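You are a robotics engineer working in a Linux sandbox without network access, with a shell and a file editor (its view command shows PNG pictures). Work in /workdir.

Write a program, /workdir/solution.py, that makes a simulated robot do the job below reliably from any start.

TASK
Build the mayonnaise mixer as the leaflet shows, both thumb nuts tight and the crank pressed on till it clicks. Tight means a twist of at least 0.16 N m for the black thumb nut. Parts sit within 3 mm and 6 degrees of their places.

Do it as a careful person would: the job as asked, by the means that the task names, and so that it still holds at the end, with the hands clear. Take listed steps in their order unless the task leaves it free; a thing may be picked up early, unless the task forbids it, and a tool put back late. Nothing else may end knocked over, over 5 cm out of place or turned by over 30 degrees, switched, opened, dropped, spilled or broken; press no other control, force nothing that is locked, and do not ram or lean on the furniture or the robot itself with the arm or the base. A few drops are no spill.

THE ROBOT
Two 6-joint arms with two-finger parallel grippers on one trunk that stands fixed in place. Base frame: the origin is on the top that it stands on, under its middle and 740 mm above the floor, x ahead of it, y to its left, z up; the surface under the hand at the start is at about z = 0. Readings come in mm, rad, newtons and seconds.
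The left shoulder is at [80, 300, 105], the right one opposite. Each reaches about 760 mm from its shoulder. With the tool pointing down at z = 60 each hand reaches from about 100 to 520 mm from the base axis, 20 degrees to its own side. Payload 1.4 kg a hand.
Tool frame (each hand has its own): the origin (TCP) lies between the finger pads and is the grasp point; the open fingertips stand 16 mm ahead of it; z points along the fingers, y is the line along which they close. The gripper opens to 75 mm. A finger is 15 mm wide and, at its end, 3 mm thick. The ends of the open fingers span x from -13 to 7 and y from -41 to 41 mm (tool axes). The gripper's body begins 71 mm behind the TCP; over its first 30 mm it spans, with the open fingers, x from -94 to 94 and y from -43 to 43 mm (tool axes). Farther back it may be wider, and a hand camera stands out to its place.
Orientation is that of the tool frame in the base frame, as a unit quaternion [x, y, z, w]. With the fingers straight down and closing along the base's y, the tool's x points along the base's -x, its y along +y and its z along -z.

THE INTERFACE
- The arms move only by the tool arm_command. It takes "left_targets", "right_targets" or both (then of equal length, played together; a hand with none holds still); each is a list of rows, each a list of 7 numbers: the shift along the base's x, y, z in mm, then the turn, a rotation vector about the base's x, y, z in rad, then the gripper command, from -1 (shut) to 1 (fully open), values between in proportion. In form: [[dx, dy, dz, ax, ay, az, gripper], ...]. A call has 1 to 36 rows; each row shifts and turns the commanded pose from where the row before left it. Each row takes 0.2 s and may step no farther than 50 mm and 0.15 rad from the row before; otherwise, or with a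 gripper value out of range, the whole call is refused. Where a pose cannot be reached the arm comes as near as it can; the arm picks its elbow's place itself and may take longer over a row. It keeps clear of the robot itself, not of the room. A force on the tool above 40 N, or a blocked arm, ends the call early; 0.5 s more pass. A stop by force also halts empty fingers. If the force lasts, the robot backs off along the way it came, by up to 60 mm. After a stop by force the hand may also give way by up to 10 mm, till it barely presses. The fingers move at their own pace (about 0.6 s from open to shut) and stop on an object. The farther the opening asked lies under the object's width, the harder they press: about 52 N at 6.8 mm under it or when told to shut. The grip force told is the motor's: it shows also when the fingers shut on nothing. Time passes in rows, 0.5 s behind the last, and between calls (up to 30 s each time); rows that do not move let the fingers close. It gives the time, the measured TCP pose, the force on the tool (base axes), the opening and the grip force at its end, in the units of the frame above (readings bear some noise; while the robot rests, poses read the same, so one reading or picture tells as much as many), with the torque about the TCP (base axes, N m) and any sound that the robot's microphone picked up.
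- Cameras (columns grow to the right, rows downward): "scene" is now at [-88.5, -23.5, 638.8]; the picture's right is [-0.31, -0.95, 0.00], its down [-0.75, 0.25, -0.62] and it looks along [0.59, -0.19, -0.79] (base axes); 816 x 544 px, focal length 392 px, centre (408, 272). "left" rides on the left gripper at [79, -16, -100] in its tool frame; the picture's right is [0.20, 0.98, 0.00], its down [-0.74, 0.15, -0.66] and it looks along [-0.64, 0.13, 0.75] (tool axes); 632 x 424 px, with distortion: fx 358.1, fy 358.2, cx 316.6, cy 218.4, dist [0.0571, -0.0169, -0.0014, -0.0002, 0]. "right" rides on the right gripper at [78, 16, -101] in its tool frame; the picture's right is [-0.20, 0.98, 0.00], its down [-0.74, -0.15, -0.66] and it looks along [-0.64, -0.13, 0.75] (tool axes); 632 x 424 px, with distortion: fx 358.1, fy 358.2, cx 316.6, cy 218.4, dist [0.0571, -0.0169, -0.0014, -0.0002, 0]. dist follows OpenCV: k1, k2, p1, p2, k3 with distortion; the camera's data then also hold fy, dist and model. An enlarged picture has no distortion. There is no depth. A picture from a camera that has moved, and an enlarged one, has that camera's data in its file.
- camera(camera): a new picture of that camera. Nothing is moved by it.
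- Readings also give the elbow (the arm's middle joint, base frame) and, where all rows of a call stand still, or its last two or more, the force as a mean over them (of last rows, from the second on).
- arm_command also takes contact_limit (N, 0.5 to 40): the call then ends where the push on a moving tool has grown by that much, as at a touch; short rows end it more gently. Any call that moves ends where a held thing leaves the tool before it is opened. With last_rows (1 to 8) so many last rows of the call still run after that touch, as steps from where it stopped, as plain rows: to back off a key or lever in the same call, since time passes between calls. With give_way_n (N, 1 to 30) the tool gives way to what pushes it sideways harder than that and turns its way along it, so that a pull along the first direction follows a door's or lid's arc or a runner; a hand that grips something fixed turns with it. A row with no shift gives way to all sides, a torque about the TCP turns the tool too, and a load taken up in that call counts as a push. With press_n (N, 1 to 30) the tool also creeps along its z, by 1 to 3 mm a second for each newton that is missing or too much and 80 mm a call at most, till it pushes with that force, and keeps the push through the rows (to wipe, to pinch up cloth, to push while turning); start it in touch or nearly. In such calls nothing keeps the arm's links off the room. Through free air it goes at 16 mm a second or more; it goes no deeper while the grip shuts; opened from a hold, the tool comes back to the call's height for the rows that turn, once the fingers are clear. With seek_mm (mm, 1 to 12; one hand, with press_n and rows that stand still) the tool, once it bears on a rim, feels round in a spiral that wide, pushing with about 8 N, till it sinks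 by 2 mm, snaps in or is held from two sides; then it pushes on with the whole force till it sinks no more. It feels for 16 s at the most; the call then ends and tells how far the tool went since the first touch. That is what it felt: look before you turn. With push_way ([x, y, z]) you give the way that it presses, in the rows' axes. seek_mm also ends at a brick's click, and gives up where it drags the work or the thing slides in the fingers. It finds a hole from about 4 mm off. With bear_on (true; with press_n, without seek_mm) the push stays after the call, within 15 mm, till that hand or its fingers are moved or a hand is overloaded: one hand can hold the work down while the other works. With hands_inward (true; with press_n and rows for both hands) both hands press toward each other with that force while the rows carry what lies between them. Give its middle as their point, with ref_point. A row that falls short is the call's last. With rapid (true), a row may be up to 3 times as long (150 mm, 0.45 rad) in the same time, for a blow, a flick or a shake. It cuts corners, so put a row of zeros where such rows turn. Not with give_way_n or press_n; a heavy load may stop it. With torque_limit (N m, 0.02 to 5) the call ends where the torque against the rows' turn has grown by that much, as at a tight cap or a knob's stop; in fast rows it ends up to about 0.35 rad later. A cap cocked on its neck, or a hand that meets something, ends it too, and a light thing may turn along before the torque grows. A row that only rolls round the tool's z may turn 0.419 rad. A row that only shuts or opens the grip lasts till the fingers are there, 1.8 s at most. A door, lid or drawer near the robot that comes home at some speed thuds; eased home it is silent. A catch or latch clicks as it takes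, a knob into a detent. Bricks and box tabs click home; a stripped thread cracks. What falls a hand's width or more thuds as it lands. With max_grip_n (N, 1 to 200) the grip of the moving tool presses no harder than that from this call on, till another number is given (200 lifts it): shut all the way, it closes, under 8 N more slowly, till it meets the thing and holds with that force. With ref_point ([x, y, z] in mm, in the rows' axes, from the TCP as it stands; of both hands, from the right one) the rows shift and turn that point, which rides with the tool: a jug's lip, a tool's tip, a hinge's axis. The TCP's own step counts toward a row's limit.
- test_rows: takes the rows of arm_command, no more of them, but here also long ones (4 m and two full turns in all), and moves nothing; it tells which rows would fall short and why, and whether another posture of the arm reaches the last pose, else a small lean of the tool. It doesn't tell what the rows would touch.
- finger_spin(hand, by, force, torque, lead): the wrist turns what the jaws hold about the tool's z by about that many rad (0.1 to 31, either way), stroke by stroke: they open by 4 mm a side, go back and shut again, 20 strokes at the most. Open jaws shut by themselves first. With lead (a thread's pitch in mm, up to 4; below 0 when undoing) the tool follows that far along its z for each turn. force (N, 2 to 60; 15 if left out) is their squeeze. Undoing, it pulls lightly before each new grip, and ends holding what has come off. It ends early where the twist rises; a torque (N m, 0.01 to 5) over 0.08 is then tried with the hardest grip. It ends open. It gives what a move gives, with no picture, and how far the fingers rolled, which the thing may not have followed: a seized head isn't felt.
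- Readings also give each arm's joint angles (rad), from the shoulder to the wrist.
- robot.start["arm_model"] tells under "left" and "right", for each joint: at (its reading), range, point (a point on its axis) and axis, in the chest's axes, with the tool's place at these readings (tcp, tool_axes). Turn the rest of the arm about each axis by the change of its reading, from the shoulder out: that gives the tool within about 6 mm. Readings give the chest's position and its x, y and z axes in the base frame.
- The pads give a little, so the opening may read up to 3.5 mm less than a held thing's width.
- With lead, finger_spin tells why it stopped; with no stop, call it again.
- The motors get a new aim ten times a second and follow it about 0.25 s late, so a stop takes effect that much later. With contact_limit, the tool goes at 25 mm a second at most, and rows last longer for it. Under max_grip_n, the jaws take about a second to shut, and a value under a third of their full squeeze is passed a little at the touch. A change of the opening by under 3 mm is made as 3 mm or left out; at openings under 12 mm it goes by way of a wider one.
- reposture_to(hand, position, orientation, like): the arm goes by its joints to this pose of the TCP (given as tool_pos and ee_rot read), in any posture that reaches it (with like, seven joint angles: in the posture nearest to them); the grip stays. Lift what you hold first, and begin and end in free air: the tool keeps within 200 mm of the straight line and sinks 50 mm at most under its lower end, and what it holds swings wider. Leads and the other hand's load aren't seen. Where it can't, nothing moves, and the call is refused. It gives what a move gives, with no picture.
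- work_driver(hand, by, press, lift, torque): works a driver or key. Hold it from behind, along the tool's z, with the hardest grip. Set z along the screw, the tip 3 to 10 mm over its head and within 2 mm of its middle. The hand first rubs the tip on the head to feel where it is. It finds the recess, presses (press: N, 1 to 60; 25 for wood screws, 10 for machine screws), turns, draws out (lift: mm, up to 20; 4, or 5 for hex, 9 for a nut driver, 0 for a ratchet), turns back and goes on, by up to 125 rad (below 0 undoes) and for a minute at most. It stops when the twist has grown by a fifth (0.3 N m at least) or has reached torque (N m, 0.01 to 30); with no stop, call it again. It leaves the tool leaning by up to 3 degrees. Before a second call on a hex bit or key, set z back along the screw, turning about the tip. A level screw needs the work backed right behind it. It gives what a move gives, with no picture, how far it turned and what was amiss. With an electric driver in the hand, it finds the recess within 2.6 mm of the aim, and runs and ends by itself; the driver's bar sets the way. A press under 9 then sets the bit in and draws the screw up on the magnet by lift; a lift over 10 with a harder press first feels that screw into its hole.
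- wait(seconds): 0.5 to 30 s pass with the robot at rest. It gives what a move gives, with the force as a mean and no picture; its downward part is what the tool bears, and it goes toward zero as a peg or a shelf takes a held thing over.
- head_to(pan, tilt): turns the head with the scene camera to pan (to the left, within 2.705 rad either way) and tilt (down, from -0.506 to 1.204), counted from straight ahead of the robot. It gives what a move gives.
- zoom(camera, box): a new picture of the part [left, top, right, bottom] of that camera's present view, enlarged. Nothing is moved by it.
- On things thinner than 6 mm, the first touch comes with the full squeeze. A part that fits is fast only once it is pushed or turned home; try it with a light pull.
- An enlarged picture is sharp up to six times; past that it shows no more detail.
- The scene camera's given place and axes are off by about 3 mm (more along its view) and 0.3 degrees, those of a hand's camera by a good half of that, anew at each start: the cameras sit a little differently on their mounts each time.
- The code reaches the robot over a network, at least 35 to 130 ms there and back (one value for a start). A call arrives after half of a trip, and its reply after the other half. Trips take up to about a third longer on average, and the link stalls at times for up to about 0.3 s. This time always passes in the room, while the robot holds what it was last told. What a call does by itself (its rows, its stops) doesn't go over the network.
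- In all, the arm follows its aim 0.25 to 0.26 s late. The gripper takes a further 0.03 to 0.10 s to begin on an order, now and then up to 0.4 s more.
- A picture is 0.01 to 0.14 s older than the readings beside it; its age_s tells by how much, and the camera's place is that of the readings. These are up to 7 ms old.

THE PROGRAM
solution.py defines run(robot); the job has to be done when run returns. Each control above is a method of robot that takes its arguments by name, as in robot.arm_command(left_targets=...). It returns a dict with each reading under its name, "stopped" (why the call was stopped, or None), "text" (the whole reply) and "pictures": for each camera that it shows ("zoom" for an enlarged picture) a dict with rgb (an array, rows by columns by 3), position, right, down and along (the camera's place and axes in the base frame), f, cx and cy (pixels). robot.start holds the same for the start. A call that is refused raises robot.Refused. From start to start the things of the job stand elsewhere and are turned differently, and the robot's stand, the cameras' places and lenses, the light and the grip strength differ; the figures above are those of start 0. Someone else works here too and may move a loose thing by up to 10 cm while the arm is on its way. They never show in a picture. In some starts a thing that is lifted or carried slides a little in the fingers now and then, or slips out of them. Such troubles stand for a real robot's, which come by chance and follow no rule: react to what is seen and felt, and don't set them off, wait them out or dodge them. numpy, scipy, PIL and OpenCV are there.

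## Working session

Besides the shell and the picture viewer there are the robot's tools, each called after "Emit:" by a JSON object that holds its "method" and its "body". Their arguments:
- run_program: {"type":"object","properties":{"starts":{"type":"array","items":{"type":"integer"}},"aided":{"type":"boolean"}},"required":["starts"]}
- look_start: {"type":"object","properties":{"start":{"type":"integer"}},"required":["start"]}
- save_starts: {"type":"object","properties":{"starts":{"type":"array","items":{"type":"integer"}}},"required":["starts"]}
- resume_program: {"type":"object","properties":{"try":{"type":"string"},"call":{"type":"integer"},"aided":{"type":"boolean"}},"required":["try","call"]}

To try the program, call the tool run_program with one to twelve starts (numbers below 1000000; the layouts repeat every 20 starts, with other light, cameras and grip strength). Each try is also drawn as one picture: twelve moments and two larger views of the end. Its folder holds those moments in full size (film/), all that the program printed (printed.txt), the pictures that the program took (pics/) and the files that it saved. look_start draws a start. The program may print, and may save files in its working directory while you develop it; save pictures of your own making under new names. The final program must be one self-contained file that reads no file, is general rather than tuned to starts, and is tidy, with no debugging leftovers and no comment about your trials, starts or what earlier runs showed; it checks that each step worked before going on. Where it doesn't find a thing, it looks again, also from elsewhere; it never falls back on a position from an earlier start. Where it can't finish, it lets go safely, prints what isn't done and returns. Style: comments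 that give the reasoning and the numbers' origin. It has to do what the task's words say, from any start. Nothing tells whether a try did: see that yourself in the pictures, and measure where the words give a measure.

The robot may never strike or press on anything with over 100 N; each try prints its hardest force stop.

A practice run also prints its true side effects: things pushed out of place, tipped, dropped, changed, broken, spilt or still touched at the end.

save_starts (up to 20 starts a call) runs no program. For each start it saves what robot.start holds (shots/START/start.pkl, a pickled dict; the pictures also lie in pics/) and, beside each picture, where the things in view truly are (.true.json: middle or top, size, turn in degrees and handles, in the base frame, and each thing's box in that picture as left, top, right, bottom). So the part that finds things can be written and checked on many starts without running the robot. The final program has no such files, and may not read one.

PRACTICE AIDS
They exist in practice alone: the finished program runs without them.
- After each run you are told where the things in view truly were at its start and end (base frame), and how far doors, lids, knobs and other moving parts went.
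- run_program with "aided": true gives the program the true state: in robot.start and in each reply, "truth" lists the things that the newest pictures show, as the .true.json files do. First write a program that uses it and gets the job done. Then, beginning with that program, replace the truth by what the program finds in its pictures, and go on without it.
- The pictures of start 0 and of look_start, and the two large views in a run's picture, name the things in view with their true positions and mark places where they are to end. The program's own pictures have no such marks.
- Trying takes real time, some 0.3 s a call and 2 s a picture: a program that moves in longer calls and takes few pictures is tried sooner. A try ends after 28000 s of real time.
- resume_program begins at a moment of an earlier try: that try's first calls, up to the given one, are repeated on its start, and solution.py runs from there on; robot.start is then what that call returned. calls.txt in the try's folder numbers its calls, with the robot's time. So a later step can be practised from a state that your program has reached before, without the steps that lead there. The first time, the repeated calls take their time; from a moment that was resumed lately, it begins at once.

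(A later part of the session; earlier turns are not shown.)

```bash
cd /workdir/dev; cat p3_kin.py p4_parts.py
```

```text
from p2_vision import *  #DEV


# ------------------------------------------------------------------ an arm's geometry
# Lengths from robot.start["arm_model"], turned back to the posture with all links square.

SHOULDERS = {"left": np.array([60.0, 300.0, 105.0]), "right": np.array([60.0, -300.0, 105.0])}
SHOULDER_OUT, UPPER_ARM, FOREARM, FOREARM_UP, WRIST = 20.0, 264.0, 245.0, 60.0, 74.0
TCP_IN_WRIST = np.array([44.0, 0.0, 166.3])     # tool axes: the fingers stand off the roll axis
LOWEST = np.array([-2.583, -1.536, 0.035, -1.536, 0.035, -2.059])
HIGHEST = np.array([3.019, 2.059, 3.054, 1.536, 3.107, 2.059])
TOOL_IN_ROLL = np.c_[-Z, Y, X]


def about(axis, angles):
    """The turn about that axis, for one angle or an array of them."""
    K, a = np.cross(np.eye(3), axis), np.asarray(angles)[..., None, None]
    return np.eye(3) + np.sin(a) * K + (1 - np.cos(a)) * (K @ K)


def links(q, base):
    """Frames of the upper arm, the forearm, the wrist and the tool, for one or many postures."""
    q = np.asarray(q, float)
    q1, q2, q3, q4, q5, q6 = np.moveaxis(q, -1, 0)
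    waist = about(Z, q1)
    upper, fore, wrist = (waist @ about(Y, a) for a in (q2, q2 + q3 - np.pi / 2, q2 + q3 + q4 - np.pi / 2))
    tool = wrist @ about(Z, np.pi / 2 - q5) @ about(X, q6) @ TOOL_IN_ROLL
    shoulder = base + waist @ (SHOULDER_OUT * X)
    elbow = shoulder + upper @ (UPPER_ARM * Z)
    centre = elbow + fore @ [FOREARM, 0, FOREARM_UP] + wrist @ (WRIST * X)
    T = np.zeros((4,) + q.shape[:-1] + (4, 4))
    T[..., :3, :3] = upper, fore, wrist, tool
    T[..., :3, 3] = shoulder, elbow, centre, centre + tool @ TCP_IN_WRIST
    T[..., 3, 3] = 1
    return T


def inverse(T, base):
    """The posture (elbow up) for one or many tool poses; NaN where the arm is too short."""
    R = T[..., :3, :3]
    centre = T[..., :3, 3] - R @ TCP_IN_WRIST - base
    q1 = np.arctan2(centre[..., 1], centre[..., 0])
    M = about(Z, -q1) @ R @ TOOL_IN_ROLL.T
    pitch = np.arctan2(-M[..., 2, 0], M[..., 0, 0])
    q5 = np.pi / 2 - np.arcsin(M[..., 1, 0].clip(-1, 1))
    q6 = np.arctan2(-M[..., 1, 2], M[..., 1, 1])
    out = np.hypot(centre[..., 0], centre[..., 1]) - SHOULDER_OUT - WRIST * np.cos(pitch)
    up = centre[..., 2] + WRIST * np.sin(pitch)
    fore, span = np.hypot(FOREARM, FOREARM_UP), np.hypot(out, up)
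    cos = (span ** 2 - UPPER_ARM ** 2 - fore ** 2) / (2 * UPPER_ARM * fore)
    bend = np.arccos(np.where(abs(cos) < 1, cos, np.nan))
    q2 = np.arctan2(out, up) - np.arctan2(fore * np.sin(bend), UPPER_ARM + fore * np.cos(bend))
    q3 = bend + np.arctan2(FOREARM_UP, FOREARM)
    return np.stack([q1, q2, q3, pitch - q2 - q3 + np.pi / 2, q5, q6], -1)


def jacobian(q):
    """The tool's step (mm, rad) for each joint's rad."""
    T, *others = links(q + 1e-5 * np.eye(7, 6, -1), np.zeros(3))[3]
    return np.array([step_to(T, other) for other in others]).T / 1e-5


def room_in_joints(q):
    """How far the tightest joint is from its end; below naught where there is no such posture."""
    return np.nan_to_num(np.minimum(q - LOWEST, HIGHEST - q).min(-1), nan=-1)


# ------------------------------------------------------------------ an arm's bulk
# Measured in the scene camera's pictures of the arm; tool axes unless told otherwise.

TIP = 16.0                                      # the fingertips stand this far ahead of the TCP
# Along a finger, from its tip back: z, the x of its slanted edge, and its thickness.
FINGER = np.array([(TIP, -6, 2.8), (-12, -30, 7), (-38, -53, 18), (-56, -95, 26), (-80, -95, 26)])
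FINGER_EDGE = 6.3                               # the x of its straight edge, which faces the camera


def finger_balls():
    """Balls that fill the finger on the +y side, with its pad at y = 0."""
    balls = []
    for z in (14.6, 11.5, 8, 4, -1, -7, -14, -23, -34, -48, -66):
        back, thick = (np.interp(-z, -FINGER[:, 0], FINGER[:, k]) for k in (1, 2))
        r = thick / 2
        balls += [(x, r, z, r) for x in np.linspace(back + r, FINGER_EDGE - r, 4 if z > 10 else 5)]
    return np.array(balls)


def finger_outline(side):
    """The outline of a finger as its hand's camera sees it."""
    points = [(6.6, 25.8, -56.4), (6.8, 7.1, -11.5), (6.1, 2.8, 15.8), (6.1, 0, 15.8), (-5.9, 0, 15.8),
              (-30, 0.75, -12.3), (-53, 2.4, -38.3)]
    shape = Shape(slack=0.05).path(*np.array(points) * [1, side, 1])
    shape.skin = np.array(points)
    return shape


FINGER_BALLS = finger_balls()
# All but the fingers are given 4 mm more than they measure, since nothing aims them.
BALLS_ON_LINKS = (
    np.array([(0, 0, z, 48) for z in (90, 150, 210, 264)], float),
    np.array([(30, 0, 55, 55)] + [(x, 0, 60, 42) for x in (85, 135, 185)], float),
    np.array([(-74, 0, 0, 48), (-35, 0, 25, 42), (0, 0, 38, 42), (0, 0, 0, 38)], float),
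    np.array([(x, y, -80, 21) for x in (-82, -56, -30, -5) for y in (-28, 0, 28)]
             + [(-44, 0, -108, 36), (-44, 0, -138, 36), (-84, 0, -108, 24)], float))


def hand_balls(opening, camera):
    """The gripper's balls at that opening, with the camera on its stalk."""
    finger = FINGER_BALLS + [0, opening / 2, 0, 0]
    housing = camera[:3, 3] - 19 * camera[:3, 2]
    stalk = np.c_[np.linspace((0, 0, -120), housing, 7)[:-1], np.full(6, 11)]
    return np.r_[finger, finger * [1, -1, 1, 1], BALLS_ON_LINKS[3], stalk, [[*housing, 25]]]
from p3_kin import *  #DEV


# ------------------------------------------------------------------ the kit
# Sizes were measured by laying these shapes over enlarged pictures of the parts. Each frame has
# z up from the part's underside as built in, and x along the stand toward the crank's end.

POSTS, JAR_AT, BEARINGS, AXLE, BOSS = (-95, 95), (-20, 0), (-39, -1), (48, 0), (-20, -38)
BOARD_TOP, REST_TOP = 12, 20                    # above the table
FOOT_TOP, POST_TOP, ROD_TOP = 12, 128, 176      # above the stand's underside
BOARD_HALF = np.array([160.5, 340.5])


def stand_shape():
    shape = Shape().turned([(59, FOOT_TOP), (59, 23.4)], JAR_AT, rims=[1], bore=53).circle(55, 23.4, JAR_AT)
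    for x in POSTS:
        shape.turned([(7.9, FOOT_TOP), (7.9, POST_TOP), (3, POST_TOP), (3, ROD_TOP - 1), (2, ROD_TOP)], (x, 0), [0, 1, 4])
    return shape


def rack_shape():
    """The two cups and the two sleeves that are fixed on the board, in the board's frame."""
    shape = Shape(slack=0.3)
    for at, outer, inner, top in (((-95, 295), 19.8, 15.7, 46.6), ((-95, 215), 19.8, 15.7, 46.6),
                                  ((115, -225), 8.4, 4.6, 30), ((115, -300), 8.4, 4.6, 30)):
        shape.turned([(outer, BOARD_TOP), (outer, top)], at, rims=[1], bore=inner).circle(inner, top, at)
    return shape


def rests_shape():
    """The two bars on the board that the strap lies on."""
    return (Shape().box((22, 58), (-63.5, -56.5), (BOARD_TOP, REST_TOP), False)
            .box((22, 58), (76.5, 83.5), (BOARD_TOP, REST_TOP), False))


def room_shape():
    """The table, the two walls, and room for the cloths and tins beside the board; board's frame."""
    return (Shape(slack=1).box((-450, 400), (-600, 900), (-50, 0), False)
            .box((390, 440), (-600, 900), (0, 800), False).box((-900, 400), (-640, -585), (0, 800), False)
            .box((-180, 300), (365, 650), (0, 55), False).box((-70, 90), (-585, -405), (0, 45), False))


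def leaflet_shape():
    """A sheet of 420 by 300 mm, x into it and z up along it, with the lines that frame its steps."""
    shape = Shape(4, 0.6).box((0, 8), (-210, 210), (0, 300), False).path((0, 210, 0), (0, 210, 300), (0, -210, 300), (0, -210, 0))
    for z in (7.5, 95, 183, 270):
        shape.line((0, -201, z), (0, 201, z))
    for y in np.linspace(-201, 201, 6):
        shape.line((0, y, 95), (0, y, 270))
    return shape


def gear_shape(teeth, tip, root, height):
    shape = Shape()
    for k in range(teeth):
        shape.path(*[(r * np.cos(2 * np.pi * (k + at) / teeth), r * np.sin(2 * np.pi * (k + at) / teeth), height)
                     for r, at in ((root, -0.3), (tip, -0.16), (tip, 0.16), (root, 0.3), (root, 0.7))])
    return shape.turned([((tip + root) / 2, 0), ((tip + root) / 2, height)], rims=[], outline=False)


def bridge_shape():
    shape = Shape().box((-107, 107), (-26, 26), (0, 8))
    for x in POSTS:
        shape.turned([(9, 8), (9, 28)], (x, 0)).circle(3.5, 28, (x, 0))
    for x in BEARINGS:
        shape.circle(18.8, 8, (x, 0)).circle(16.6, 8, (x, 0))
    shape.turned([(10, 8), (10, 11), (4, 11), (4, 22.5), (3, 23.5)], AXLE, rims=[0, 1, 2, 4])
    return shape.turned([(10, 0), (10, 22)], BOSS).circle(6.3, 22, BOSS)


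def beater_shape():
    shape = Shape().turned([(3, 0), (3, 98), (13.4, 98), (16.3, 101), (16.3, 109), (18.5, 109), (18.5, 112),
                            (4, 112), (4, 126), (3, 127)], rims=[2, 3, 5, 6, 7, 9])
    for a in np.arange(1, 8, 2) * np.pi / 4:
        shape.wire(1, *[(r * np.cos(a), r * np.sin(a), z) for r, z in ((2, 1), (13.7, 7.5), (13.7, 65), (3, 80))])
    # The loops take up the room that they sweep, but hide nothing.
    return shape.turned([(3, 0), (14.7, 8), (14.7, 65), (3, 81)], rims=[], outline=False, bore=0.1)


def strap_shape():
    shape = Shape().box((-107, 107), (-14, 14), (0, 6)).circle(7.9, 6, AXLE)
    for x in POSTS:
        shape.circle(3.7, 6, (x, 0))
    return shape


def crank_shape():
    return (Shape().turned([(11.7, 0), (11.7, 17)]).circle(5.3, 0).box((10, 47), (-6, 6), (0, 5.6))
            .turned([(4.9, 5.6), (8.8, 16.5), (8.9, 31.7), (4.6, 37)], KNOB, rims=[3]))


KNOB = (41, 0)
PLAIN = 0.66                                    # the share of a thing's edges that a picture shows, as a rule
ROUND = np.arange(24) * np.pi / 12              # headings of the hand about a round hold


class Kind:
    """What is alike in parts of one sort.

    holds: where the fingers can take it, as (x, y, the height that they must stay above, width,
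    headings, what speaks against it). guides: the heights above its seat at which it has to find
    a hole or a pin. tilts: in degrees, how it lies as laid out, and how it can lie after a fall.
    down: the tilts at which it can be put down. yaws: the turns about its own axis that look
    different. tint: its colour and some points inside the pieces that have it. spins: it may sit
    at any turn. leans: it can lean on the board's edge. sides: by how much the fingers may be
    askew to its flanks. play: the tilts at which it can be brought in, as its holes are wide.
    pinches: its height, if it can be taken by its top and underside when it lies on its side."""

    def __init__(self, shape, holds, guides, tilts=((0,), ()), down=(0,), yaws=(0,), tint=None, plain=PLAIN,
                 teeth=0, spins=True, leans=False, sides=(0,), play=(0,), pinches=()):
        self.shape, self.holds, self.guides, self.tilts, self.down = shape, holds, guides, tilts, down
        self.tint, self.plain, self.teeth, self.spins, self.leans = tint, plain, teeth, spins, leans
        self.sides, self.play, self.pinches = sides, play, pinches
        self.yaws = np.arange(3) * 2 * np.pi / 3 / teeth if teeth else yaws


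def ring_of(radius, z):
    return np.c_[radius * np.cos(ROUND[::3]), radius * np.sin(ROUND[::3]), np.full(8, z)]


KINDS = {
    "jar": Kind(Shape().turned([(52, 0), (52, 105)], bore=48.6).circle(48.6, 105),
                [(50.3 * np.cos(a), 50.3 * np.sin(a), 84, 3.4, [a + np.pi / 2, a - np.pi / 2], 0) for a in ROUND],
                guides=[9], plain=0.45),
    "bridge": Kind(bridge_shape(), [(*BOSS, 0, 20, ROUND, 0), (*BOSS, 8, 20, ROUND, 0)], guides=[48],
                   yaws=np.arange(72) * np.pi / 36, spins=False,
                   tint=("green", [(x, y, 8) for x in (-75, 25, 72) for y in (-18, 18)])),
    "beater": Kind(beater_shape(), [(0, 0, 112, 8, ROUND, 0), (0, 0, 80, 6, ROUND, 0.5)], guides=[108, 10], tilts=((0,), (88,)), down=(88,), teeth=4, plain=0.6),
    "small gear": Kind(gear_shape(25, 21.5, 17.3, 8).turned([(11, 8), (11, 15)]).circle(4.3, 15),
                       [(0, 0, 8, 22, ROUND, 0), (0, 0, 0, 43, ROUND, 0.3)], guides=[16], tilts=((0,), (180,)),
                       teeth=25, tint=("cream", ring_of(13, 8)), leans=True),
    "large gear": Kind(gear_shape(40, 32, 28.5, 8).turned([(10.7, 8), (10.7, 15), (7, 15), (7, 45), (5, 45),
                                                           (5, 57), (4, 58)], rims=[0, 1, 2, 3, 6]),
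                       [(0, 0, 26, 14, ROUND, 0)], guides=[12.5], tilts=((0,), (118,)),
                       teeth=40, tint=("brass", ring_of(22, 5)), plain=0.58),
    "strap": Kind(strap_shape(), [(x, 0, z, 28, [0, np.pi], abs(x) / 60 + z / 6 + 1)
                                  for x in (0, -10, 10, -20, 20) for z in (-6, -0.5)],
                  sides=(-15, -12, -9, 0, 9, 12, 15), play=(-8, -4, 0, 4, 8), guides=[41, 28, 20], yaws=np.arange(72) * np.pi / 36, spins=False,
                  tint=("steel", [(x, 0, 6) for x in (-75, -40, -5, 25, 72)])),
    "nut": Kind(Shape().turned([(6.5, 0), (6.5, 4.5), (13.3, 4.5), (13.3, 16)]).circle(3.1, 16).circle(3.1, 0),
                [(0, 0, 2, 26.6, ROUND, 0)], guides=[14], tilts=((0,), (90, 180)), tint=("black", ring_of(8, 10)), leans=True),
    "crank": Kind(crank_shape(), [(0, 0, 1, 23.4, ROUND, 0), (0, 0, 6, 23.4, ROUND, 0.1), (*KNOB, 16, 17.8, ROUND, 1)], guides=[13],
                  tilts=((89, -89), (0,)), down=(0, 89, -89), spins=False, yaws=np.arange(36) * np.pi / 18, pinches=[17],
                  tint=("red", [(*KNOB, z) for z in (17, 22, 27, 32)]), plain=0.58),
    "funnel": Kind(Shape().turned([(4.5, 0), (4.5, 20), (9, 20), (9, 39), (24, 59), (24, 73)],
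                                  rims=[0, 2, 4, 5]).circle(20.4, 73),
                   [(0, 0, 57, 48, ROUND, 0), (0, 0, 22, 18, ROUND, 0.3)], guides=[20], tilts=((0,), (72, 180)), down=(72,)),
    "pin": Kind(Shape().turned([(3.5, 0), (3.5, 61), (8, 61), (8, 74), (6, 76)], rims=[2, 3, 4]),
                [(0, 0, 63, 16, ROUND, 0)], guides=[50], tilts=((0,), (86, 180)), down=(86,),
                tint=("red", [(0, 0, z) for z in (64, 68, 72)])),
}


class Part(Body):
    """A part of the mixer, and its seat: where the leaflet shows it, in the frame of what bears it."""

    def __init__(self, name, kind, bearer, seat):
        self.kind = KINDS[kind]
        super().__init__(name, self.kind.shape)
        self.bearer, self.seat = bearer, pose(seat)
        self.known = self.done = False
        self.came_from = None                   # its pose before it was taken
        self.failed = []                        # poses of the tool in which it was taken to no avail

    @property
    def place(self):
        return self.bearer.T @ self.seat

    @property
    def height(self):
        return (inv(self.place) @ self.T)[2, 3]

    @property
    def threaded(self):
        """Is it over its seat, and low enough to be on its pins or in its hole?"""
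        x, y, z = (inv(self.place) @ self.T)[:3, 3]
        return np.hypot(x, y) < 8 and -5 < z < self.kind.guides[0] + 3

    def goals(self):
        """The poses in which it can be brought to its seat, and what speaks against each."""
        ways = list(itertools.product(ROUND if self.kind.spins else [0], deg(self.kind.play)))
        return (np.array([self.place @ turn(Z * yaw) @ turn(X * tilt) for yaw, tilt in ways]),
                np.array([30 * tilt ** 2 for _, tilt in ways]))


def parts_in_order(stand):
    """The parts in the order of the leaflet's steps 2 to 11; step 1, the stand, is there already."""
    jar = Part("jar", "jar", stand, (*JAR_AT, FOOT_TOP + 2))
    bridge = Part("bridge", "bridge", stand, (0, 0, POST_TOP))
    sides = ("left", "right")
    beaters = [Part(f"{side} beater", "beater", bridge, (x, 0, -100)) for side, x in zip(sides, BEARINGS)]
    gears = [Part(f"{side} small gear", "small gear", beater, (0, 0, 112)) for side, beater in zip(sides, beaters)]
    large = Part("large gear", "large gear", bridge, (*AXLE, 11))
    strap = Part("strap", "strap", stand, (0, 0, POST_TOP + 28))
    nuts = [Part(f"{side} thumb nut", "nut", stand, (x, 0, POST_TOP + 34)) for side, x in zip(sides, POSTS)]
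    crank = Part("crank", "crank", large, (0, 0, 45))
    funnel = Part("funnel", "funnel", bridge, (*BOSS, 2))
    return [jar, bridge, *beaters, *gears, large, strap, *nuts, crank, funnel, Part("drip pin", "pin", funnel, (0, 0, 10))]
```

```bash
cd /workdir/dev; cat p5_arm.py
```

```text
from p4_parts import *  #DEV
from devlog import trace, record, checkpoint  #DEV


# ------------------------------------------------------------------ driving an arm

# A moving joint trails its aim by about this much (rad); it is added to the aim beforehand.
FRICTION = np.array([0.008, 0.019, 0.015, 0.024, 0.019, 0.016])
# N mm for each rad that a joint is held off its aim.
STIFFNESS = np.array([80, 80, 80, 10, 10, 10]) * 1000.0
FINEST = 0.002                                  # rad; a joint can't be set more finely
FULL_OPENING = 75.0
PLAY = loose(1.5, 0.5)                          # what the gears' play and the links' bending leave unsure


class Upset(Exception):
    """A step didn't go as planned; the message says how."""


class Arm:
    """One arm. Postures are those that it truly has: the readings plus an offset, which its
    camera measures whenever it sees known things."""

    def __init__(self, robot, side):
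        self.robot, self.side, self.base = robot, side, SHOULDERS[side]
        self.offset = np.zeros(6)
        self.lags = np.array([-FRICTION, FRICTION])     # aim less reading, going down and going up
        # The lasting part of the readings' error, as six joint offsets and a shift of the base; how unsure it is.
        self.error, self.unsure = np.zeros(9), np.diag(np.r_[deg([1, 1, 1, 4, 4, 4]), 20, 20, 20] ** 2)
        self.tool = Body(side + " hand")
        self.bulk = Body(side + " arm", parent=self.tool, grow=1.0)
        self.held, self.grip, self.asked = None, 0, FULL_OPENING
        read = pose(robot.start[side + "_tool_pos"], Rotation.from_quat(robot.start[side + "_ee_rot"]).as_matrix())
        self.camera = Body(side + " camera", T=inv(read) @ camera_pose(robot.start["pictures"][side]), parent=self.tool)
        self.nominal = self.camera.local  #DEV
        self.take(robot.start)
        self.aim = self.read.copy()
        self.weigh_in(self.tool.T, loose(6, 90))        # the fingertips are some millimetres off, their axes far more

    def forward(self, q):
        return links(q, self.base)[3]

    def inverse(self, T):
        return inverse(T, self.base)

    @property
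    def q(self):
        return self.read + self.offset

    def room(self, q):
        return room_in_joints(q - self.offset)

    def take(self, reply):
        self.reply = reply
        self.read = np.delete(reply[self.side + "_joint angles"], 2)    # the third of the seven isn't a joint
        if self.side == "left":                 # it is the right arm's mirror image
            self.read = self.read * [-1, 1, 1, 1, -1, -1] + [0, 0, 0, 0, np.pi, 0]
        self.opening = reply[self.side + "_opening"]
        self.place_tool()

    def place_tool(self):
        self.tool.T = self.forward(self.q)
        balls = self.balls(self.q[None], self.opening)
        self.bulk.shape = Shape().beads(np.c_[apply(inv(self.tool.T), balls[0][0]), balls[1]])

    def balls(self, qs, opening):
        """The centres of the arm's balls for each posture, and their radii; the hand's come first."""
        frames = links(qs, self.base)
        sets = [(frames[3], hand_balls(opening, self.camera.local)), *zip(frames, BALLS_ON_LINKS[:3])]
        return (np.concatenate([b[:, :3] @ T[:, :3, :3].swapaxes(1, 2) + T[:, None, :3, 3] for T, b in sets], 1),
                np.concatenate([b[:, 3] for _, b in sets]))

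    def slopes(self):
        return np.c_[jacobian(self.q), np.eye(6, 3)]

    def doubt(self):
        """How unsure the tool's pose is without a picture."""
        return self.slopes() @ self.unsure @ self.slopes().T + PLAY

    def weigh_in(self, T, doubt):
        """A Kalman filter's step: the tool was seen at T."""
        H = self.slopes()
        gain = self.unsure @ H.T @ np.linalg.inv(H @ self.unsure @ H.T + doubt)
        self.error = self.error + gain @ step_to(self.forward(self.read + self.error[:6]), T)
        self.unsure = self.unsure - gain @ H @ self.unsure
        self.base = SHOULDERS[self.side] + self.error[6:]

    def learn_offset(self):
        """Take the tool's pose, as a picture has just shown it, for true."""
        self.weigh_in(self.tool.T, PLAY)
        self.offset = self.inverse(self.tool.T) - self.read
        self.place_tool()

    def send(self, aims, opening=None, **options):
        """Aim the joints at these angles, one set a row."""
        self.asked = self.asked if opening is None else min(opening, FULL_OPENING)
        # Rows that ask for more than a joint has would shift the robot's count of its aim.
        aims = [self.aim, *np.clip(aims, LOWEST + 0.01, HIGHEST - 0.01)]
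        rows = []
        for a, b in zip(aims, aims[1:]):
            A, B = self.forward(np.array([a, b]))
            step = step_to(A, B)
            n = int(max(norm(step[:3]) / 47, norm(step[3:]) / 0.145)) + 1      # a row may be 50 mm and 0.15 rad
            poses = self.forward(np.linspace(a, b, n + 1))
            rows += [[*step_to(A, B), 2 * self.asked / FULL_OPENING - 1] for A, B in zip(poses, poses[1:])]
        for i in range(0, len(rows), 36):
            self.take(self.robot.arm_command(**{self.side + "_targets": np.array(rows[i:i + 36]).tolist()}, **options))
            trace(self, rows[i:i + 36], aims[-1], options)  #DEV
            if self.reply["stopped"]:
                self.aim = self.read.copy()
                raise Upset(f"the {self.side} arm was stopped: {self.reply['stopped']}")
        self.aim = aims[-1]

    def follow(self, path, learn=0.5, force=None, rest=2, **options):
        """Go through these postures, one a row, pushing with force (N) if given, and rest for some rows.
        Friction and sag change with posture and load, so the share learn of each joint's miss at the
        end is allowed for from now on; it has to be naught when the hand touches anything."""
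        at, aim, aims, way = self.read, self.aim, [], np.zeros(6)
        push = 0 if force is None else jacobian(self.q)[:3].T @ force / STIFFNESS
        for want in np.asarray(path) - self.offset:
            moves = abs(want - at) > FINEST     # else the joint keeps its aim
            way = np.where(moves, np.sign(want - at), way)
            aim = np.where(moves, want + np.where(way > 0, self.lags[1], self.lags[0]), aim)
            at = np.where(moves, want, at)
            aims.append(aim + push)
        self.send(aims + aims[-1:] * rest, **options)
        way[self.aim != aims[-1]] = 0           # a joint at its end tells nothing
        self.lags += learn * np.array([way < 0, way > 0]) * (at - self.read).clip(-0.03, 0.03)

    def line(self, goal, pace=6.0):
        """The postures on the straight way to that tool pose, pace mm (or 0.6 times as many degrees) apart."""
        step = step_to(self.tool.T, goal)
        n = int(max(norm(step[:3]), 100 * norm(step[3:])) / pace) + 1
        path = self.inverse(np.array([moved(self.tool.T, step * (i + 1) / n) for i in range(n)]))
        if self.room(path).min() < -0.02:
            raise Upset(f"the {self.side} arm can't go straight there")
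        return path

    def relax(self, **options):
        """Aim where the arm is, so that it no longer pushes on anything."""
        self.send([self.read + self.lags.mean(0)], **options)

    def wrist_step(self, point, shift, yaw=None):
        """The turn of the wrist's joints that shifts this point sideways and, if asked, turns it about
        the upright. They have far less stick-slip than the three big joints."""
        J = jacobian(self.q)[:, 3:]
        moves = J[:3] + np.cross(J[3:].T, point - self.tool.T[:3, 3]).T
        A = np.r_[moves[:2], [J[5] * (0 if yaw is None else 100)], 15 * np.eye(3)]
        return np.r_[0, 0, 0, np.linalg.lstsq(A, np.r_[shift[:2], 100 * (yaw or 0), 0, 0, 0], rcond=None)[0]]
```

```bash
cd /workdir/dev; cat p6_find.py p7_bench.py
```

```text
from p5_arm import *  #DEV


# ------------------------------------------------------------------ finding things in a picture

# Each colour against the board's grey, on the log scale: brightness, red less green, green less blue.
TINTS = {"green": (-0.07, -0.28, 0.18), "brass": (-0.33, 0.26, 0.72), "red": (-0.2, 0.9, 0.03),
         "black": (-0.6, 0.03, -0.03), "cream": (0.35, 0.08, 0.07), "steel": (0.5, 0.05, -0.01)}
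SURE = 0.68         # a thing is there if it shows this much of what it should; clutter gives up to 0.6


def likeness(colours, grey, tint):
    """How well (0..1) these colours go with the tint; strong colours may stray farther."""
    r, g, b = np.moveaxis(colours - grey, -1, 0)
    light, warm, yellow = TINTS[tint]
    spread = 0.06 + 0.3 * np.hypot(warm, yellow)
    return np.exp(-0.5 * (((r + g + b) / 3 - light) ** 2 / 0.3 ** 2
                          + ((r - g - warm) ** 2 + (g - b - yellow) ** 2) / spread ** 2))


def paste(tiles):
    """One picture of the enlarged parts of one view."""
    centres = np.array([(tile["cx"], tile["cy"]) for tile in tiles])
    centre = centres.max(0)
    size = np.ceil(centre - centres.min(0)).astype(int) + tiles[0]["rgb"].shape[1::-1]
    rgb = np.zeros((size[1], size[0], 3), np.uint8)
    for tile, shift in zip(tiles, centre - centres):
        cv2.warpAffine(tile["rgb"], np.c_[np.eye(2), shift], tuple(size), rgb, cv2.INTER_LINEAR, cv2.BORDER_TRANSPARENT)
    return dict(tiles[0], rgb=rgb, cx=centre[0], cy=centre[1])


def middle_of(body):
    return apply(body.T, body.shape.middle)


def lowest(shape, T):
    return apply(T, shape.skin)[:, 2].min()


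def resting(shape, R, middle, level):
    """The pose with these axes whose middle is over that point and whose lowest point is at that level."""
    T = pose(np.r_[middle[:2], 0] - R @ shape.middle, R)
    return pose(Z * (level - lowest(shape, T))) @ T


class Search:
    """Looks for things in one picture, leaving out the edges of those that are known already."""

    def __init__(self, picture, known, centre, grey=None):
        self.picture, self.known, self.grey = picture, list(known), grey
        self.eye, self.pixel = picture.camera.T[:3, 3], max(picture.pixel(centre), 0.1)
        self.unexplained = np.ones(picture.size[::-1], np.uint8)
        self.cache = {}
        for body in known:
            self.explain(body)

    def explain(self, body):
        if body not in self.known:
            self.known.append(body)
        edges = visible_edges(body, self.picture, self.known, 1)
        for u, v in self.picture.project(apply(body.T, edges[:, :3])):
            cv2.circle(self.unexplained, (int(u), int(v)), 3, 0, -1)
        self.cache = {key: maps for key, maps in self.cache.items() if key[1]}

    def maps(self, shrink, tint=None):
        if (shrink, tint) not in self.cache:
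            edges = self.picture.edge_maps(shrink)
            small = [cv2.resize(image, edges.shape[:0:-1], interpolation=cv2.INTER_AREA)
                     for image in (self.picture.log, self.unexplained.astype(np.float32))]
            self.cache[shrink, tint] = likeness(small[0], self.grey, tint)[None] if tint else edges * small[1]
        return self.cache[shrink, tint]

    def coloured(self, point, reach, tint):
        """Is there any of that colour within reach (mm) of the point?"""
        u, v = self.picture.project(point) / 4
        r = reach / self.picture.pixel(point) / 4
        window = self.maps(4, tint)[0, max(int(v - r), 0):max(int(v + r), 0), max(int(u - r), 0):max(int(u + r), 0)]
        return (window > 0.5).sum() > 8

    def shifted(self, shape, T, reach, grain, tint=None):
        """The best place for the shape within reach (mm) of T, at the same height, and its score.
        grain is about the size (mm) of the smallest detail that counts."""
        picture, probe = self.picture, Body("", shape, T)
        middle = middle_of(probe)
        shrink = int(np.clip(round(grain / self.pixel), 1, 12))
        edges = visible_edges(probe, picture, [], 2.5 * shrink, -np.inf)
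        if len(edges) < 12:
            return -1, T
        points, steps = apply(T, edges[:, :3]), int(reach / picture.pixel(middle) / shrink) + 1
        score = slide(self.maps(shrink), (picture.project(points) + 0.5) / shrink - 0.5,
                      way_of(picture.normals(points, edges[:, 3:] @ T[:3, :3].T)), steps)
        if tint:
            uv = (picture.project(apply(T, tint[1])) + 0.5) / shrink - 0.5
            score *= 0.3 + 0.7 * slide(self.maps(shrink, tint[0]), uv, np.zeros(len(uv), int), steps)
        v, u = np.unravel_index(score.argmax(), score.shape)
        ray = picture.ray(picture.project(middle) + shrink * (np.array([u, v]) - steps))
        return score[v, u], pose(self.eye + ray * (middle[2] - self.eye[2]) / ray[2] - middle) @ T

    def support(self, body):
        """The share of the body's edges that are in the picture and belong to nothing else. It is taken
        in the direction where it is worst, as one long line would match half of any thin thing."""
        match = Match(body, self.picture, self.known, 3)
        if len(match.edges) < 12:
            return 0
        fresh = self.picture.sample(self.unexplained, match.uv) > 0
        normals, sure = match.normals[fresh], match.misses(0.8)[2][fresh]
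        share = eigvalsh((normals.T * sure) @ normals, normals.T @ normals + 2 * np.eye(2))[0]
        in_view = fresh.sum() / len(visible_edges(body, self.picture, [], border=-np.inf))
        tint = body.kind.tint
        colour = 1 if not tint else likeness(self.picture.sample(
            self.picture.log, self.picture.project(apply(body.T, tint[1]))), self.grey, tint[0]).mean()
        return share / body.kind.plain * min(1, 2 * in_view) * min(1, 0.5 + colour)


def rests(kind, tilts):
    """The axes with which a part of that kind can lie at these tilts."""
    return [rot(Z * yaw) @ rot(X * deg(tilt)) for tilt in tilts
            for yaw in (kind.yaws if tilt % 180 == 0 or len(kind.yaws) > 3 else np.arange(48) * np.pi / 24)]


def line_up_teeth(part, pictures, blockers):
    """Turn a gear about its axis to where its teeth lie best on those in the pictures."""
    if part.kind.teeth:
        start, tried = part.local, []
        for yaw in np.arange(-3, 3) * np.pi / 3 / part.kind.teeth:
            part.local = start @ turn(Z * yaw)
            matches = [Match(part, picture, blockers, 3) for picture in pictures]
            tried.append((sum(m.misses(0.8)[2].sum() for m in matches if len(m.edges)), -abs(yaw), yaw))
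        part.local = start @ turn(Z * max(tried)[2])


def doubt_at_rest(part):
    """How unsure the pose of a loose part is: one that stands has no choice of height and tilt."""
    if abs(part.T[2, 2]) > 0.995:
        return loose(3, 0.7, z=0.4, yaw=4)
    return loose(3, 6 if part.kind.leans else 3, z=1, yaw=5)


def overlap(a, b):
    """How deep (mm) two bodies reach into each other."""
    return max(-one.shape.distance(apply(inv(one.T) @ other.T, other.shape.skin)).min() for one, other in ((a, b), (b, a)))
from p6_find import *  #DEV


# ------------------------------------------------------------------ what is known of the work place

FLAT = loose(8, 0.01, z=0.01, yaw=3)            # for a thing that lies flat, and may have slid


def plainness(body):
    return body.kind.plain if isinstance(body, Part) else PLAIN


class Bench:
    """The things on the table, the arms and the cameras, each where it was last seen to be."""

    def __init__(self, robot):
        self.robot = robot
        self.arm, self.watcher = Arm(robot, "right"), Arm(robot, "left")
        self.head = Body("scene camera", T=camera_pose(robot.start["pictures"]["scene"]))
        self.board = Body("board", Shape(4, 0.3).slab(*BOARD_HALF, BOARD_TOP, 5))
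        self.rack, self.rests, self.room = (Body(name, shape, parent=self.board) for name, shape in (
            ("rack", rack_shape()), ("strap's rests", rests_shape()), ("room", room_shape())))
        self.leaflet = Body("leaflet", leaflet_shape())
        self.stand = Body("stand", stand_shape())
        self.foot = Body("stand's foot", Shape(2, 0.4).slab(120, 62, FOOT_TOP, 2), parent=self.stand)
        self.parts = parts_in_order(self.stand)
        self.fixtures = []
        self.cameras = {"scene": self.head, "right": self.arm.camera, "left": self.watcher.camera}
        self.lenses = {name: (data["f"], np.array([data["cx"], data["cy"]]), np.array(data["rgb"].shape[1::-1]))
                       for name, data in robot.start["pictures"].items()}

    def things(self):
        return self.fixtures + [part for part in self.parts if part.known]

    def blockers(self):
        return self.things() + [self.arm.bulk, self.watcher.bulk]

    def over_board(self, points, border=0):
        return (abs(apply(inv(self.board.T), points)[..., :2]) < BOARD_HALF - border).all(-1)

    def picture(self, name):
        return Picture(self.robot.camera(camera=name)["pictures"][name], self.cameras[name])

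    def enlarged(self, name, points, pixel):
        """One picture of all that lies between these points, with pixels of about that size (mm)."""
        f, centre, size = self.lenses[name]
        seen = apply(inv(self.cameras[name].T), points)
        uv = (centre + f * seen[:, :2] / np.maximum(seen[:, 2:], 50)).clip(0, size)
        tile = size / np.clip(np.median(seen[:, 2]) / f / pixel, 1.01, 6)
        middle, half = (uv.max(0) + uv.min(0)) / 2, ((uv.max(0) - uv.min(0) - tile) / 2).clip(0)
        columns, rows = (np.linspace(m - h, m + h, int(np.ceil(2 * h / (t - 3))) + 1).clip(t / 2, s - t / 2)
                         for m, h, t, s in zip(middle, half, tile, size))
        tiles = [self.robot.zoom(camera=name, box=np.r_[at - tile / 2, at + tile / 2].tolist())["pictures"]["zoom"]
                 for at in np.array(list(itertools.product(columns, rows)))]
        return Picture(paste(tiles), self.cameras[name])

    def fit_best(self, pictures, bodies, judged, free, tries):
        """Fit in each of the ways given, as (reach, {frame: pose to begin from}), till the judged
        bodies show as plainly as they should. Keeps the best fit and returns how plain they are in it."""
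        before = {frame: frame.local for frame in free}
        results = [(0, before, {})]
        for reach, starts in tries:
            for frame in free:
                frame.local = before[frame]
            for frame, T in starts.items():
                frame.T = T
            _, seen = fit(pictures, bodies, free, self.blockers(), reach, before)
            self.seen = {body: share / plainness(body) for body, (share, count) in seen.items() if count > 25}
            found, due = np.sum([(share * count, plainness(body) * count) for body, (share, count) in seen.items()
                                 if body in judged] + [(0, 5)], 0)
            results.append((found / due, {frame: frame.local for frame in free}, self.seen))
            if found / due > 0.85:
                break
        score, poses, self.seen = max(results, key=lambda result: result[0])
        for frame in free:
            frame.local = poses[frame]
        if len(results) > 2: print('      tries', [round(float(r[0]), 2) for r in results[1:]])  #DEV
        return score

    def in_view(self, picture):
        return [body for body in self.things() if len(body.shape.edges(1e3 * X))
                and picture.shows(middle_of(body), -body.shape.radius / max(picture.pixel(middle_of(body)), 0.05))]

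    def place_camera(self, arm, picture):
        """Find from its camera's picture where the hand truly is. Returns how sure that is."""
        bodies = [body for body in self.in_view(picture) if body is not arm.held]
        doubt = arm.doubt()

        def tries():
            yield 10, {}
            yield from ((10, {arm.tool: T}) for T in aim_camera(picture, arm.tool, bodies, self.blockers(), doubt + loose(3, 0.7)))

        return self.fit_best([picture], bodies, bodies, {arm.tool: doubt}, tries()) if bodies else 0

    def look(self, subjects=(), point=None):
        """Measure where the hand is, and the subjects: a dict of bodies and how far each may be off.
        With a point, the two far cameras look there as well. They stand at right angles, so that
        each sees the way that the other can't. Leaves in self.seen how plainly each body showed."""
        arm, pictures = self.arm, [self.picture("right")]
        before = arm.tool.T  #DEV
        sure = self.place_camera(arm, pictures[0])
        free = {arm.tool: loose(1.5, 0.4), self.stand: loose(0.3, 0.02, z=0.02, yaw=0.1)}
        if point is not None:
            pictures += [self.enlarged(name, point[None], 0.3) for name in ("scene", "left")]
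            free.update({self.head: loose(0.2, 0.02), self.watcher.tool: loose(0.3, 0.05)})
        bodies = list(dict.fromkeys(body for picture in pictures for body in self.in_view(picture)))
        free.update({body: loose(0.5, 0.2, z=0.1, yaw=1) for body in bodies if body in self.parts and body.parent is None})
        free.update(subjects)
        self.fit_best(pictures, bodies, list(subjects) or bodies, free, [(6, {}), (14, {}), (30, {})])
        if sure > 0.5:
            arm.learn_offset()
        else:
            arm.place_tool()
        n = record(" ".join(b.name for b in subjects), pictures, self.things(), self.blockers())  #DEV
        d = step_to(before, arm.tool.T); print(f'    look {n} sure {sure:.2f} hand', d[:3].round(1), 'offset', np.degrees(arm.offset).round(1), {b.name: round(float(self.seen.get(b, -1)), 2) for b in subjects})  #DEV

    def grey(self, picture):
        """The board's colour in this picture, by which the light's cast is told."""
        points = apply(self.board.T, [(x, y, BOARD_TOP) for x in range(-150, 151, 10) for y in range(-330, 331, 10)])
        points = points[picture.shows(points)]
        points = points[~hidden(points, picture.camera.T[:3, 3], self.blockers())]
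        return np.median(picture.sample(picture.log, picture.project(points)) if len(points) else picture.log[::9, ::9].reshape(-1, 3), 0)

    def lay(self, part, eye):
        """Slide a loose part along its line of sight till it rests on what is under it."""
        leaning = part.kind.leans and 0.3 < abs(part.T[2, 2]) < 0.97
        for bearer, level in ((self.foot, BOARD_TOP + FOOT_TOP), (self.rests, REST_TOP), (self.board, BOARD_TOP), (None, 0)):
            ray = middle_of(part) - eye
            part.T = pose(ray * (level - lowest(part.shape, part.T)) / ray[2]) @ part.T
            # Only a long part reaches from one rest to the other; the others bear what has its middle on them.
            if bearer is self.rests:
                borne = part.shape.radius > 70 and overlap(Body("", part.shape, pose(-2 * Z) @ part.T), bearer) > 1
            else:
                borne = bearer and bearer.shape.distance(apply(inv(bearer.T), [[*middle_of(part)[:2], level - 5]]))[0] < 0
            if borne and not leaning:
                break

    def find_stand(self, search):
        both = stand_shape().slab(120, 62, FOOT_TOP, 2)
        found = [search.shifted(both, pose((x, y, BOARD_TOP), rot(Z * yaw)), 70, 3.5)
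                 for x in (220, 340, 460) for y in (-430, -310, -190, -70) for yaw in deg(np.arange(-120, -59, 4))]
        return max(found, key=lambda item: item[0])[1]

    def find_fixtures(self, picture):
        """Find the stand, and from it the board under it and the leaflet behind it."""
        search = Search(picture, [self.arm.bulk], np.array([350, -250, 0]))
        self.stand.T = self.find_stand(search)
        fit([picture], [self.stand, self.foot], {self.stand: FLAT}, [self.stand, self.foot], 24)
        # The board's middle lies some 80 mm behind the stand, and the leaflet leans back at its far edge.
        for body, start in ((self.board, pose((0, 80, -BOARD_TOP), rot(Z * np.pi / 2))),
                            (self.leaflet, pose((0, 257, 4 - BOARD_TOP), rot(Z * np.pi / 2) @ rot(Y * 0.509)))):
            found = [search.shifted(body.shape, self.stand.T @ pose((dx, dy, 0)) @ moved(start, np.r_[0, 0, 0, Z * yaw]), 25, 2.5)
                     for dx in (-80, -40, 0, 40, 80) for dy in (-40, 0, 40) for yaw in deg(np.arange(-6, 6.1, 1.5))]
            body.T = max(found, key=lambda item: item[0])[1]
            fit([picture], [body], {body: FLAT}, [self.stand, self.foot, self.arm.bulk], 24)
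        bodies = [self.stand, self.foot, self.board, self.rack, self.leaflet]
        # The table is level and the sizes are known, which tells the camera's height and tilt.
        for reach in (32, 10):
            _, seen = fit([picture], bodies, {self.stand: FLAT, self.board: FLAT, self.leaflet: loose(5, 1.5),
                                              self.head: loose(0.01, 0.3, z=6, yaw=0.01)}, bodies + [self.arm.bulk], reach)
        print({b.name: np.round(s, 2) for b, s in seen.items()})  #DEV
        if seen[self.stand][0] > SURE * PLAIN:
            self.fixtures = bodies + [self.rests, self.room]

    def check_fixtures(self, picture):
        """The board and the stand are loose, too."""
        self.fit_best([picture], [self.board, self.rack], [self.board, self.rack], {self.board: FLAT}, [(6, {}), (24, {})])

        def tries():
            yield from ((6, {}), (24, {}))
            yield 24, {self.stand: self.find_stand(Search(picture, [self.arm.bulk], self.stand.T[:3, 3]))}

        bodies = [body for body in self.things() if body.rides_on(self.stand)]
        if self.fit_best([picture], bodies, bodies, {self.stand: 100 * FLAT}, tries()) < 0.6:
            raise Upset("the stand isn't to be seen")

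    def check_parts(self, picture):
        """Forget the places of the loose parts that this picture would show there, but doesn't."""
        for part in self.parts:
            if part.known and not part.done and len(visible_edges(part, picture, self.blockers())) \
                    > 0.6 * len(visible_edges(part, picture, [], border=-np.inf)):
                part.known = self.fit_best([picture], [part], [part], {part: doubt_at_rest(part)}, [(6, {}), (16, {})]) > 0.6

    def find_parts(self, picture, border):
        """Look for the parts that are missing, on the board and within border (mm) of it."""
        search = Search(picture, self.blockers(), self.stand.T[:3, 3], self.grey(picture))
        # Large and plain things first: what they explain can't be mistaken for something else.
        for fallen, kind in itertools.product((0, 1), sorted(KINDS.values(), key=lambda kind: -kind.shape.radius)):
            missing = [part for part in self.parts if part.kind is kind and not part.known]
            if not missing:
                continue
            cell = 110 if kind.shape.radius > 100 else 70
            xs, ys = (np.linspace(cell / 2 - half, half - cell / 2, int(2 * half / cell) + 1) for half in BOARD_HALF + border)
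            cells = [c for c in apply(self.board.T, list(itertools.product(xs, ys, [BOARD_TOP])))
                     if picture.shows(c, -60) and (not kind.tint or search.coloured(c, cell, kind.tint[0]))]
            starts = [resting(kind.shape, R, c, BOARD_TOP) for c in cells for R in rests(kind, kind.tilts[fallen])]
            found = self.likely(search, missing[0], starts, cell)
            if kind.leans and not fallen:
                found += self.likely(search, missing[0], self.leaning(kind), cell)
            for _, T in sorted(found, key=lambda item: -item[0]):
                if missing:
                    part = missing[0]
                    part.T = T
                    # It is judged anew, as its twin may have taken those edges meanwhile.
                    score = search.support(part)
                    free = self.has_room(part, 3)
                    if DEBUG or score > .55: print('  ', part.name, round(score, 2), middle_of(part).round(), round(np.degrees(angle(T[:3, 2], Z))), free)  #DEV
                    if score > SURE and free:
                        part.known = True
                        search.explain(missing.pop(0))

    def has_room(self, part, tolerance):
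        return all(overlap(part, other) < tolerance for other in self.things() if other not in (part, self.board))

    def leaning(self, kind):
        """Poses in which a flat part leans on the board's edges, with its low side on the table."""
        starts = []
        for axis, side in itertools.product((0, 1), (-1, 1)):
            out, along = side * self.board.T[:3, axis], self.board.T[:3, 1 - axis]
            for s, tilt in itertools.product(np.arange(35 - BOARD_HALF[1 - axis], BOARD_HALF[1 - axis], 70), (22, 35, 47, 59)):
                middle = self.board.T[:3, 3] + out * (BOARD_HALF[axis] + 8) + along * s
                starts += [resting(kind.shape, rot(np.cross(Z, out) * deg(tilt)) @ rot(Z * yaw), middle, 0) for yaw in kind.yaws]
        return starts

    def likely(self, search, part, starts, cell):
        """The few best poses for the part near those starts, each fitted and scored."""
        kind, picture = part.kind, search.picture
        grain = np.clip(kind.shape.radius / 38, 1, 3)
        found = sorted((search.shifted(kind.shape, T, 0.62 * cell, grain, kind.tint) for T in starts), key=lambda item: -item[0])
        tried, scored = [], []
        for rough, T in found[:300]:
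            part.T = T
            if len(scored) == 10 or any(norm(step_to(T, other) * [1, 1, 1, 30, 30, 30]) < 12 for other in tried):
                continue
            tried.append(T)
            if not self.has_room(part, 6) or hidden(apply(T, kind.shape.skin), search.eye, search.known).mean() > 0.8:
                continue
            for reach in (8 * grain, 6, 4):
                self.lay(part, search.eye)
                fit([picture], [part], {part: doubt_at_rest(part)}, search.known, reach)
                line_up_teeth(part, [picture], search.known)
            score = search.support(part)
            scored.append((score, part.T))
            if DEBUG: print('      cand', round(rough, 2), round(score, 2), middle_of(part).round(), round(np.degrees(angle(part.T[:3, 2], Z))))  #DEV
        return scored
DEBUG=0 #DEV
```

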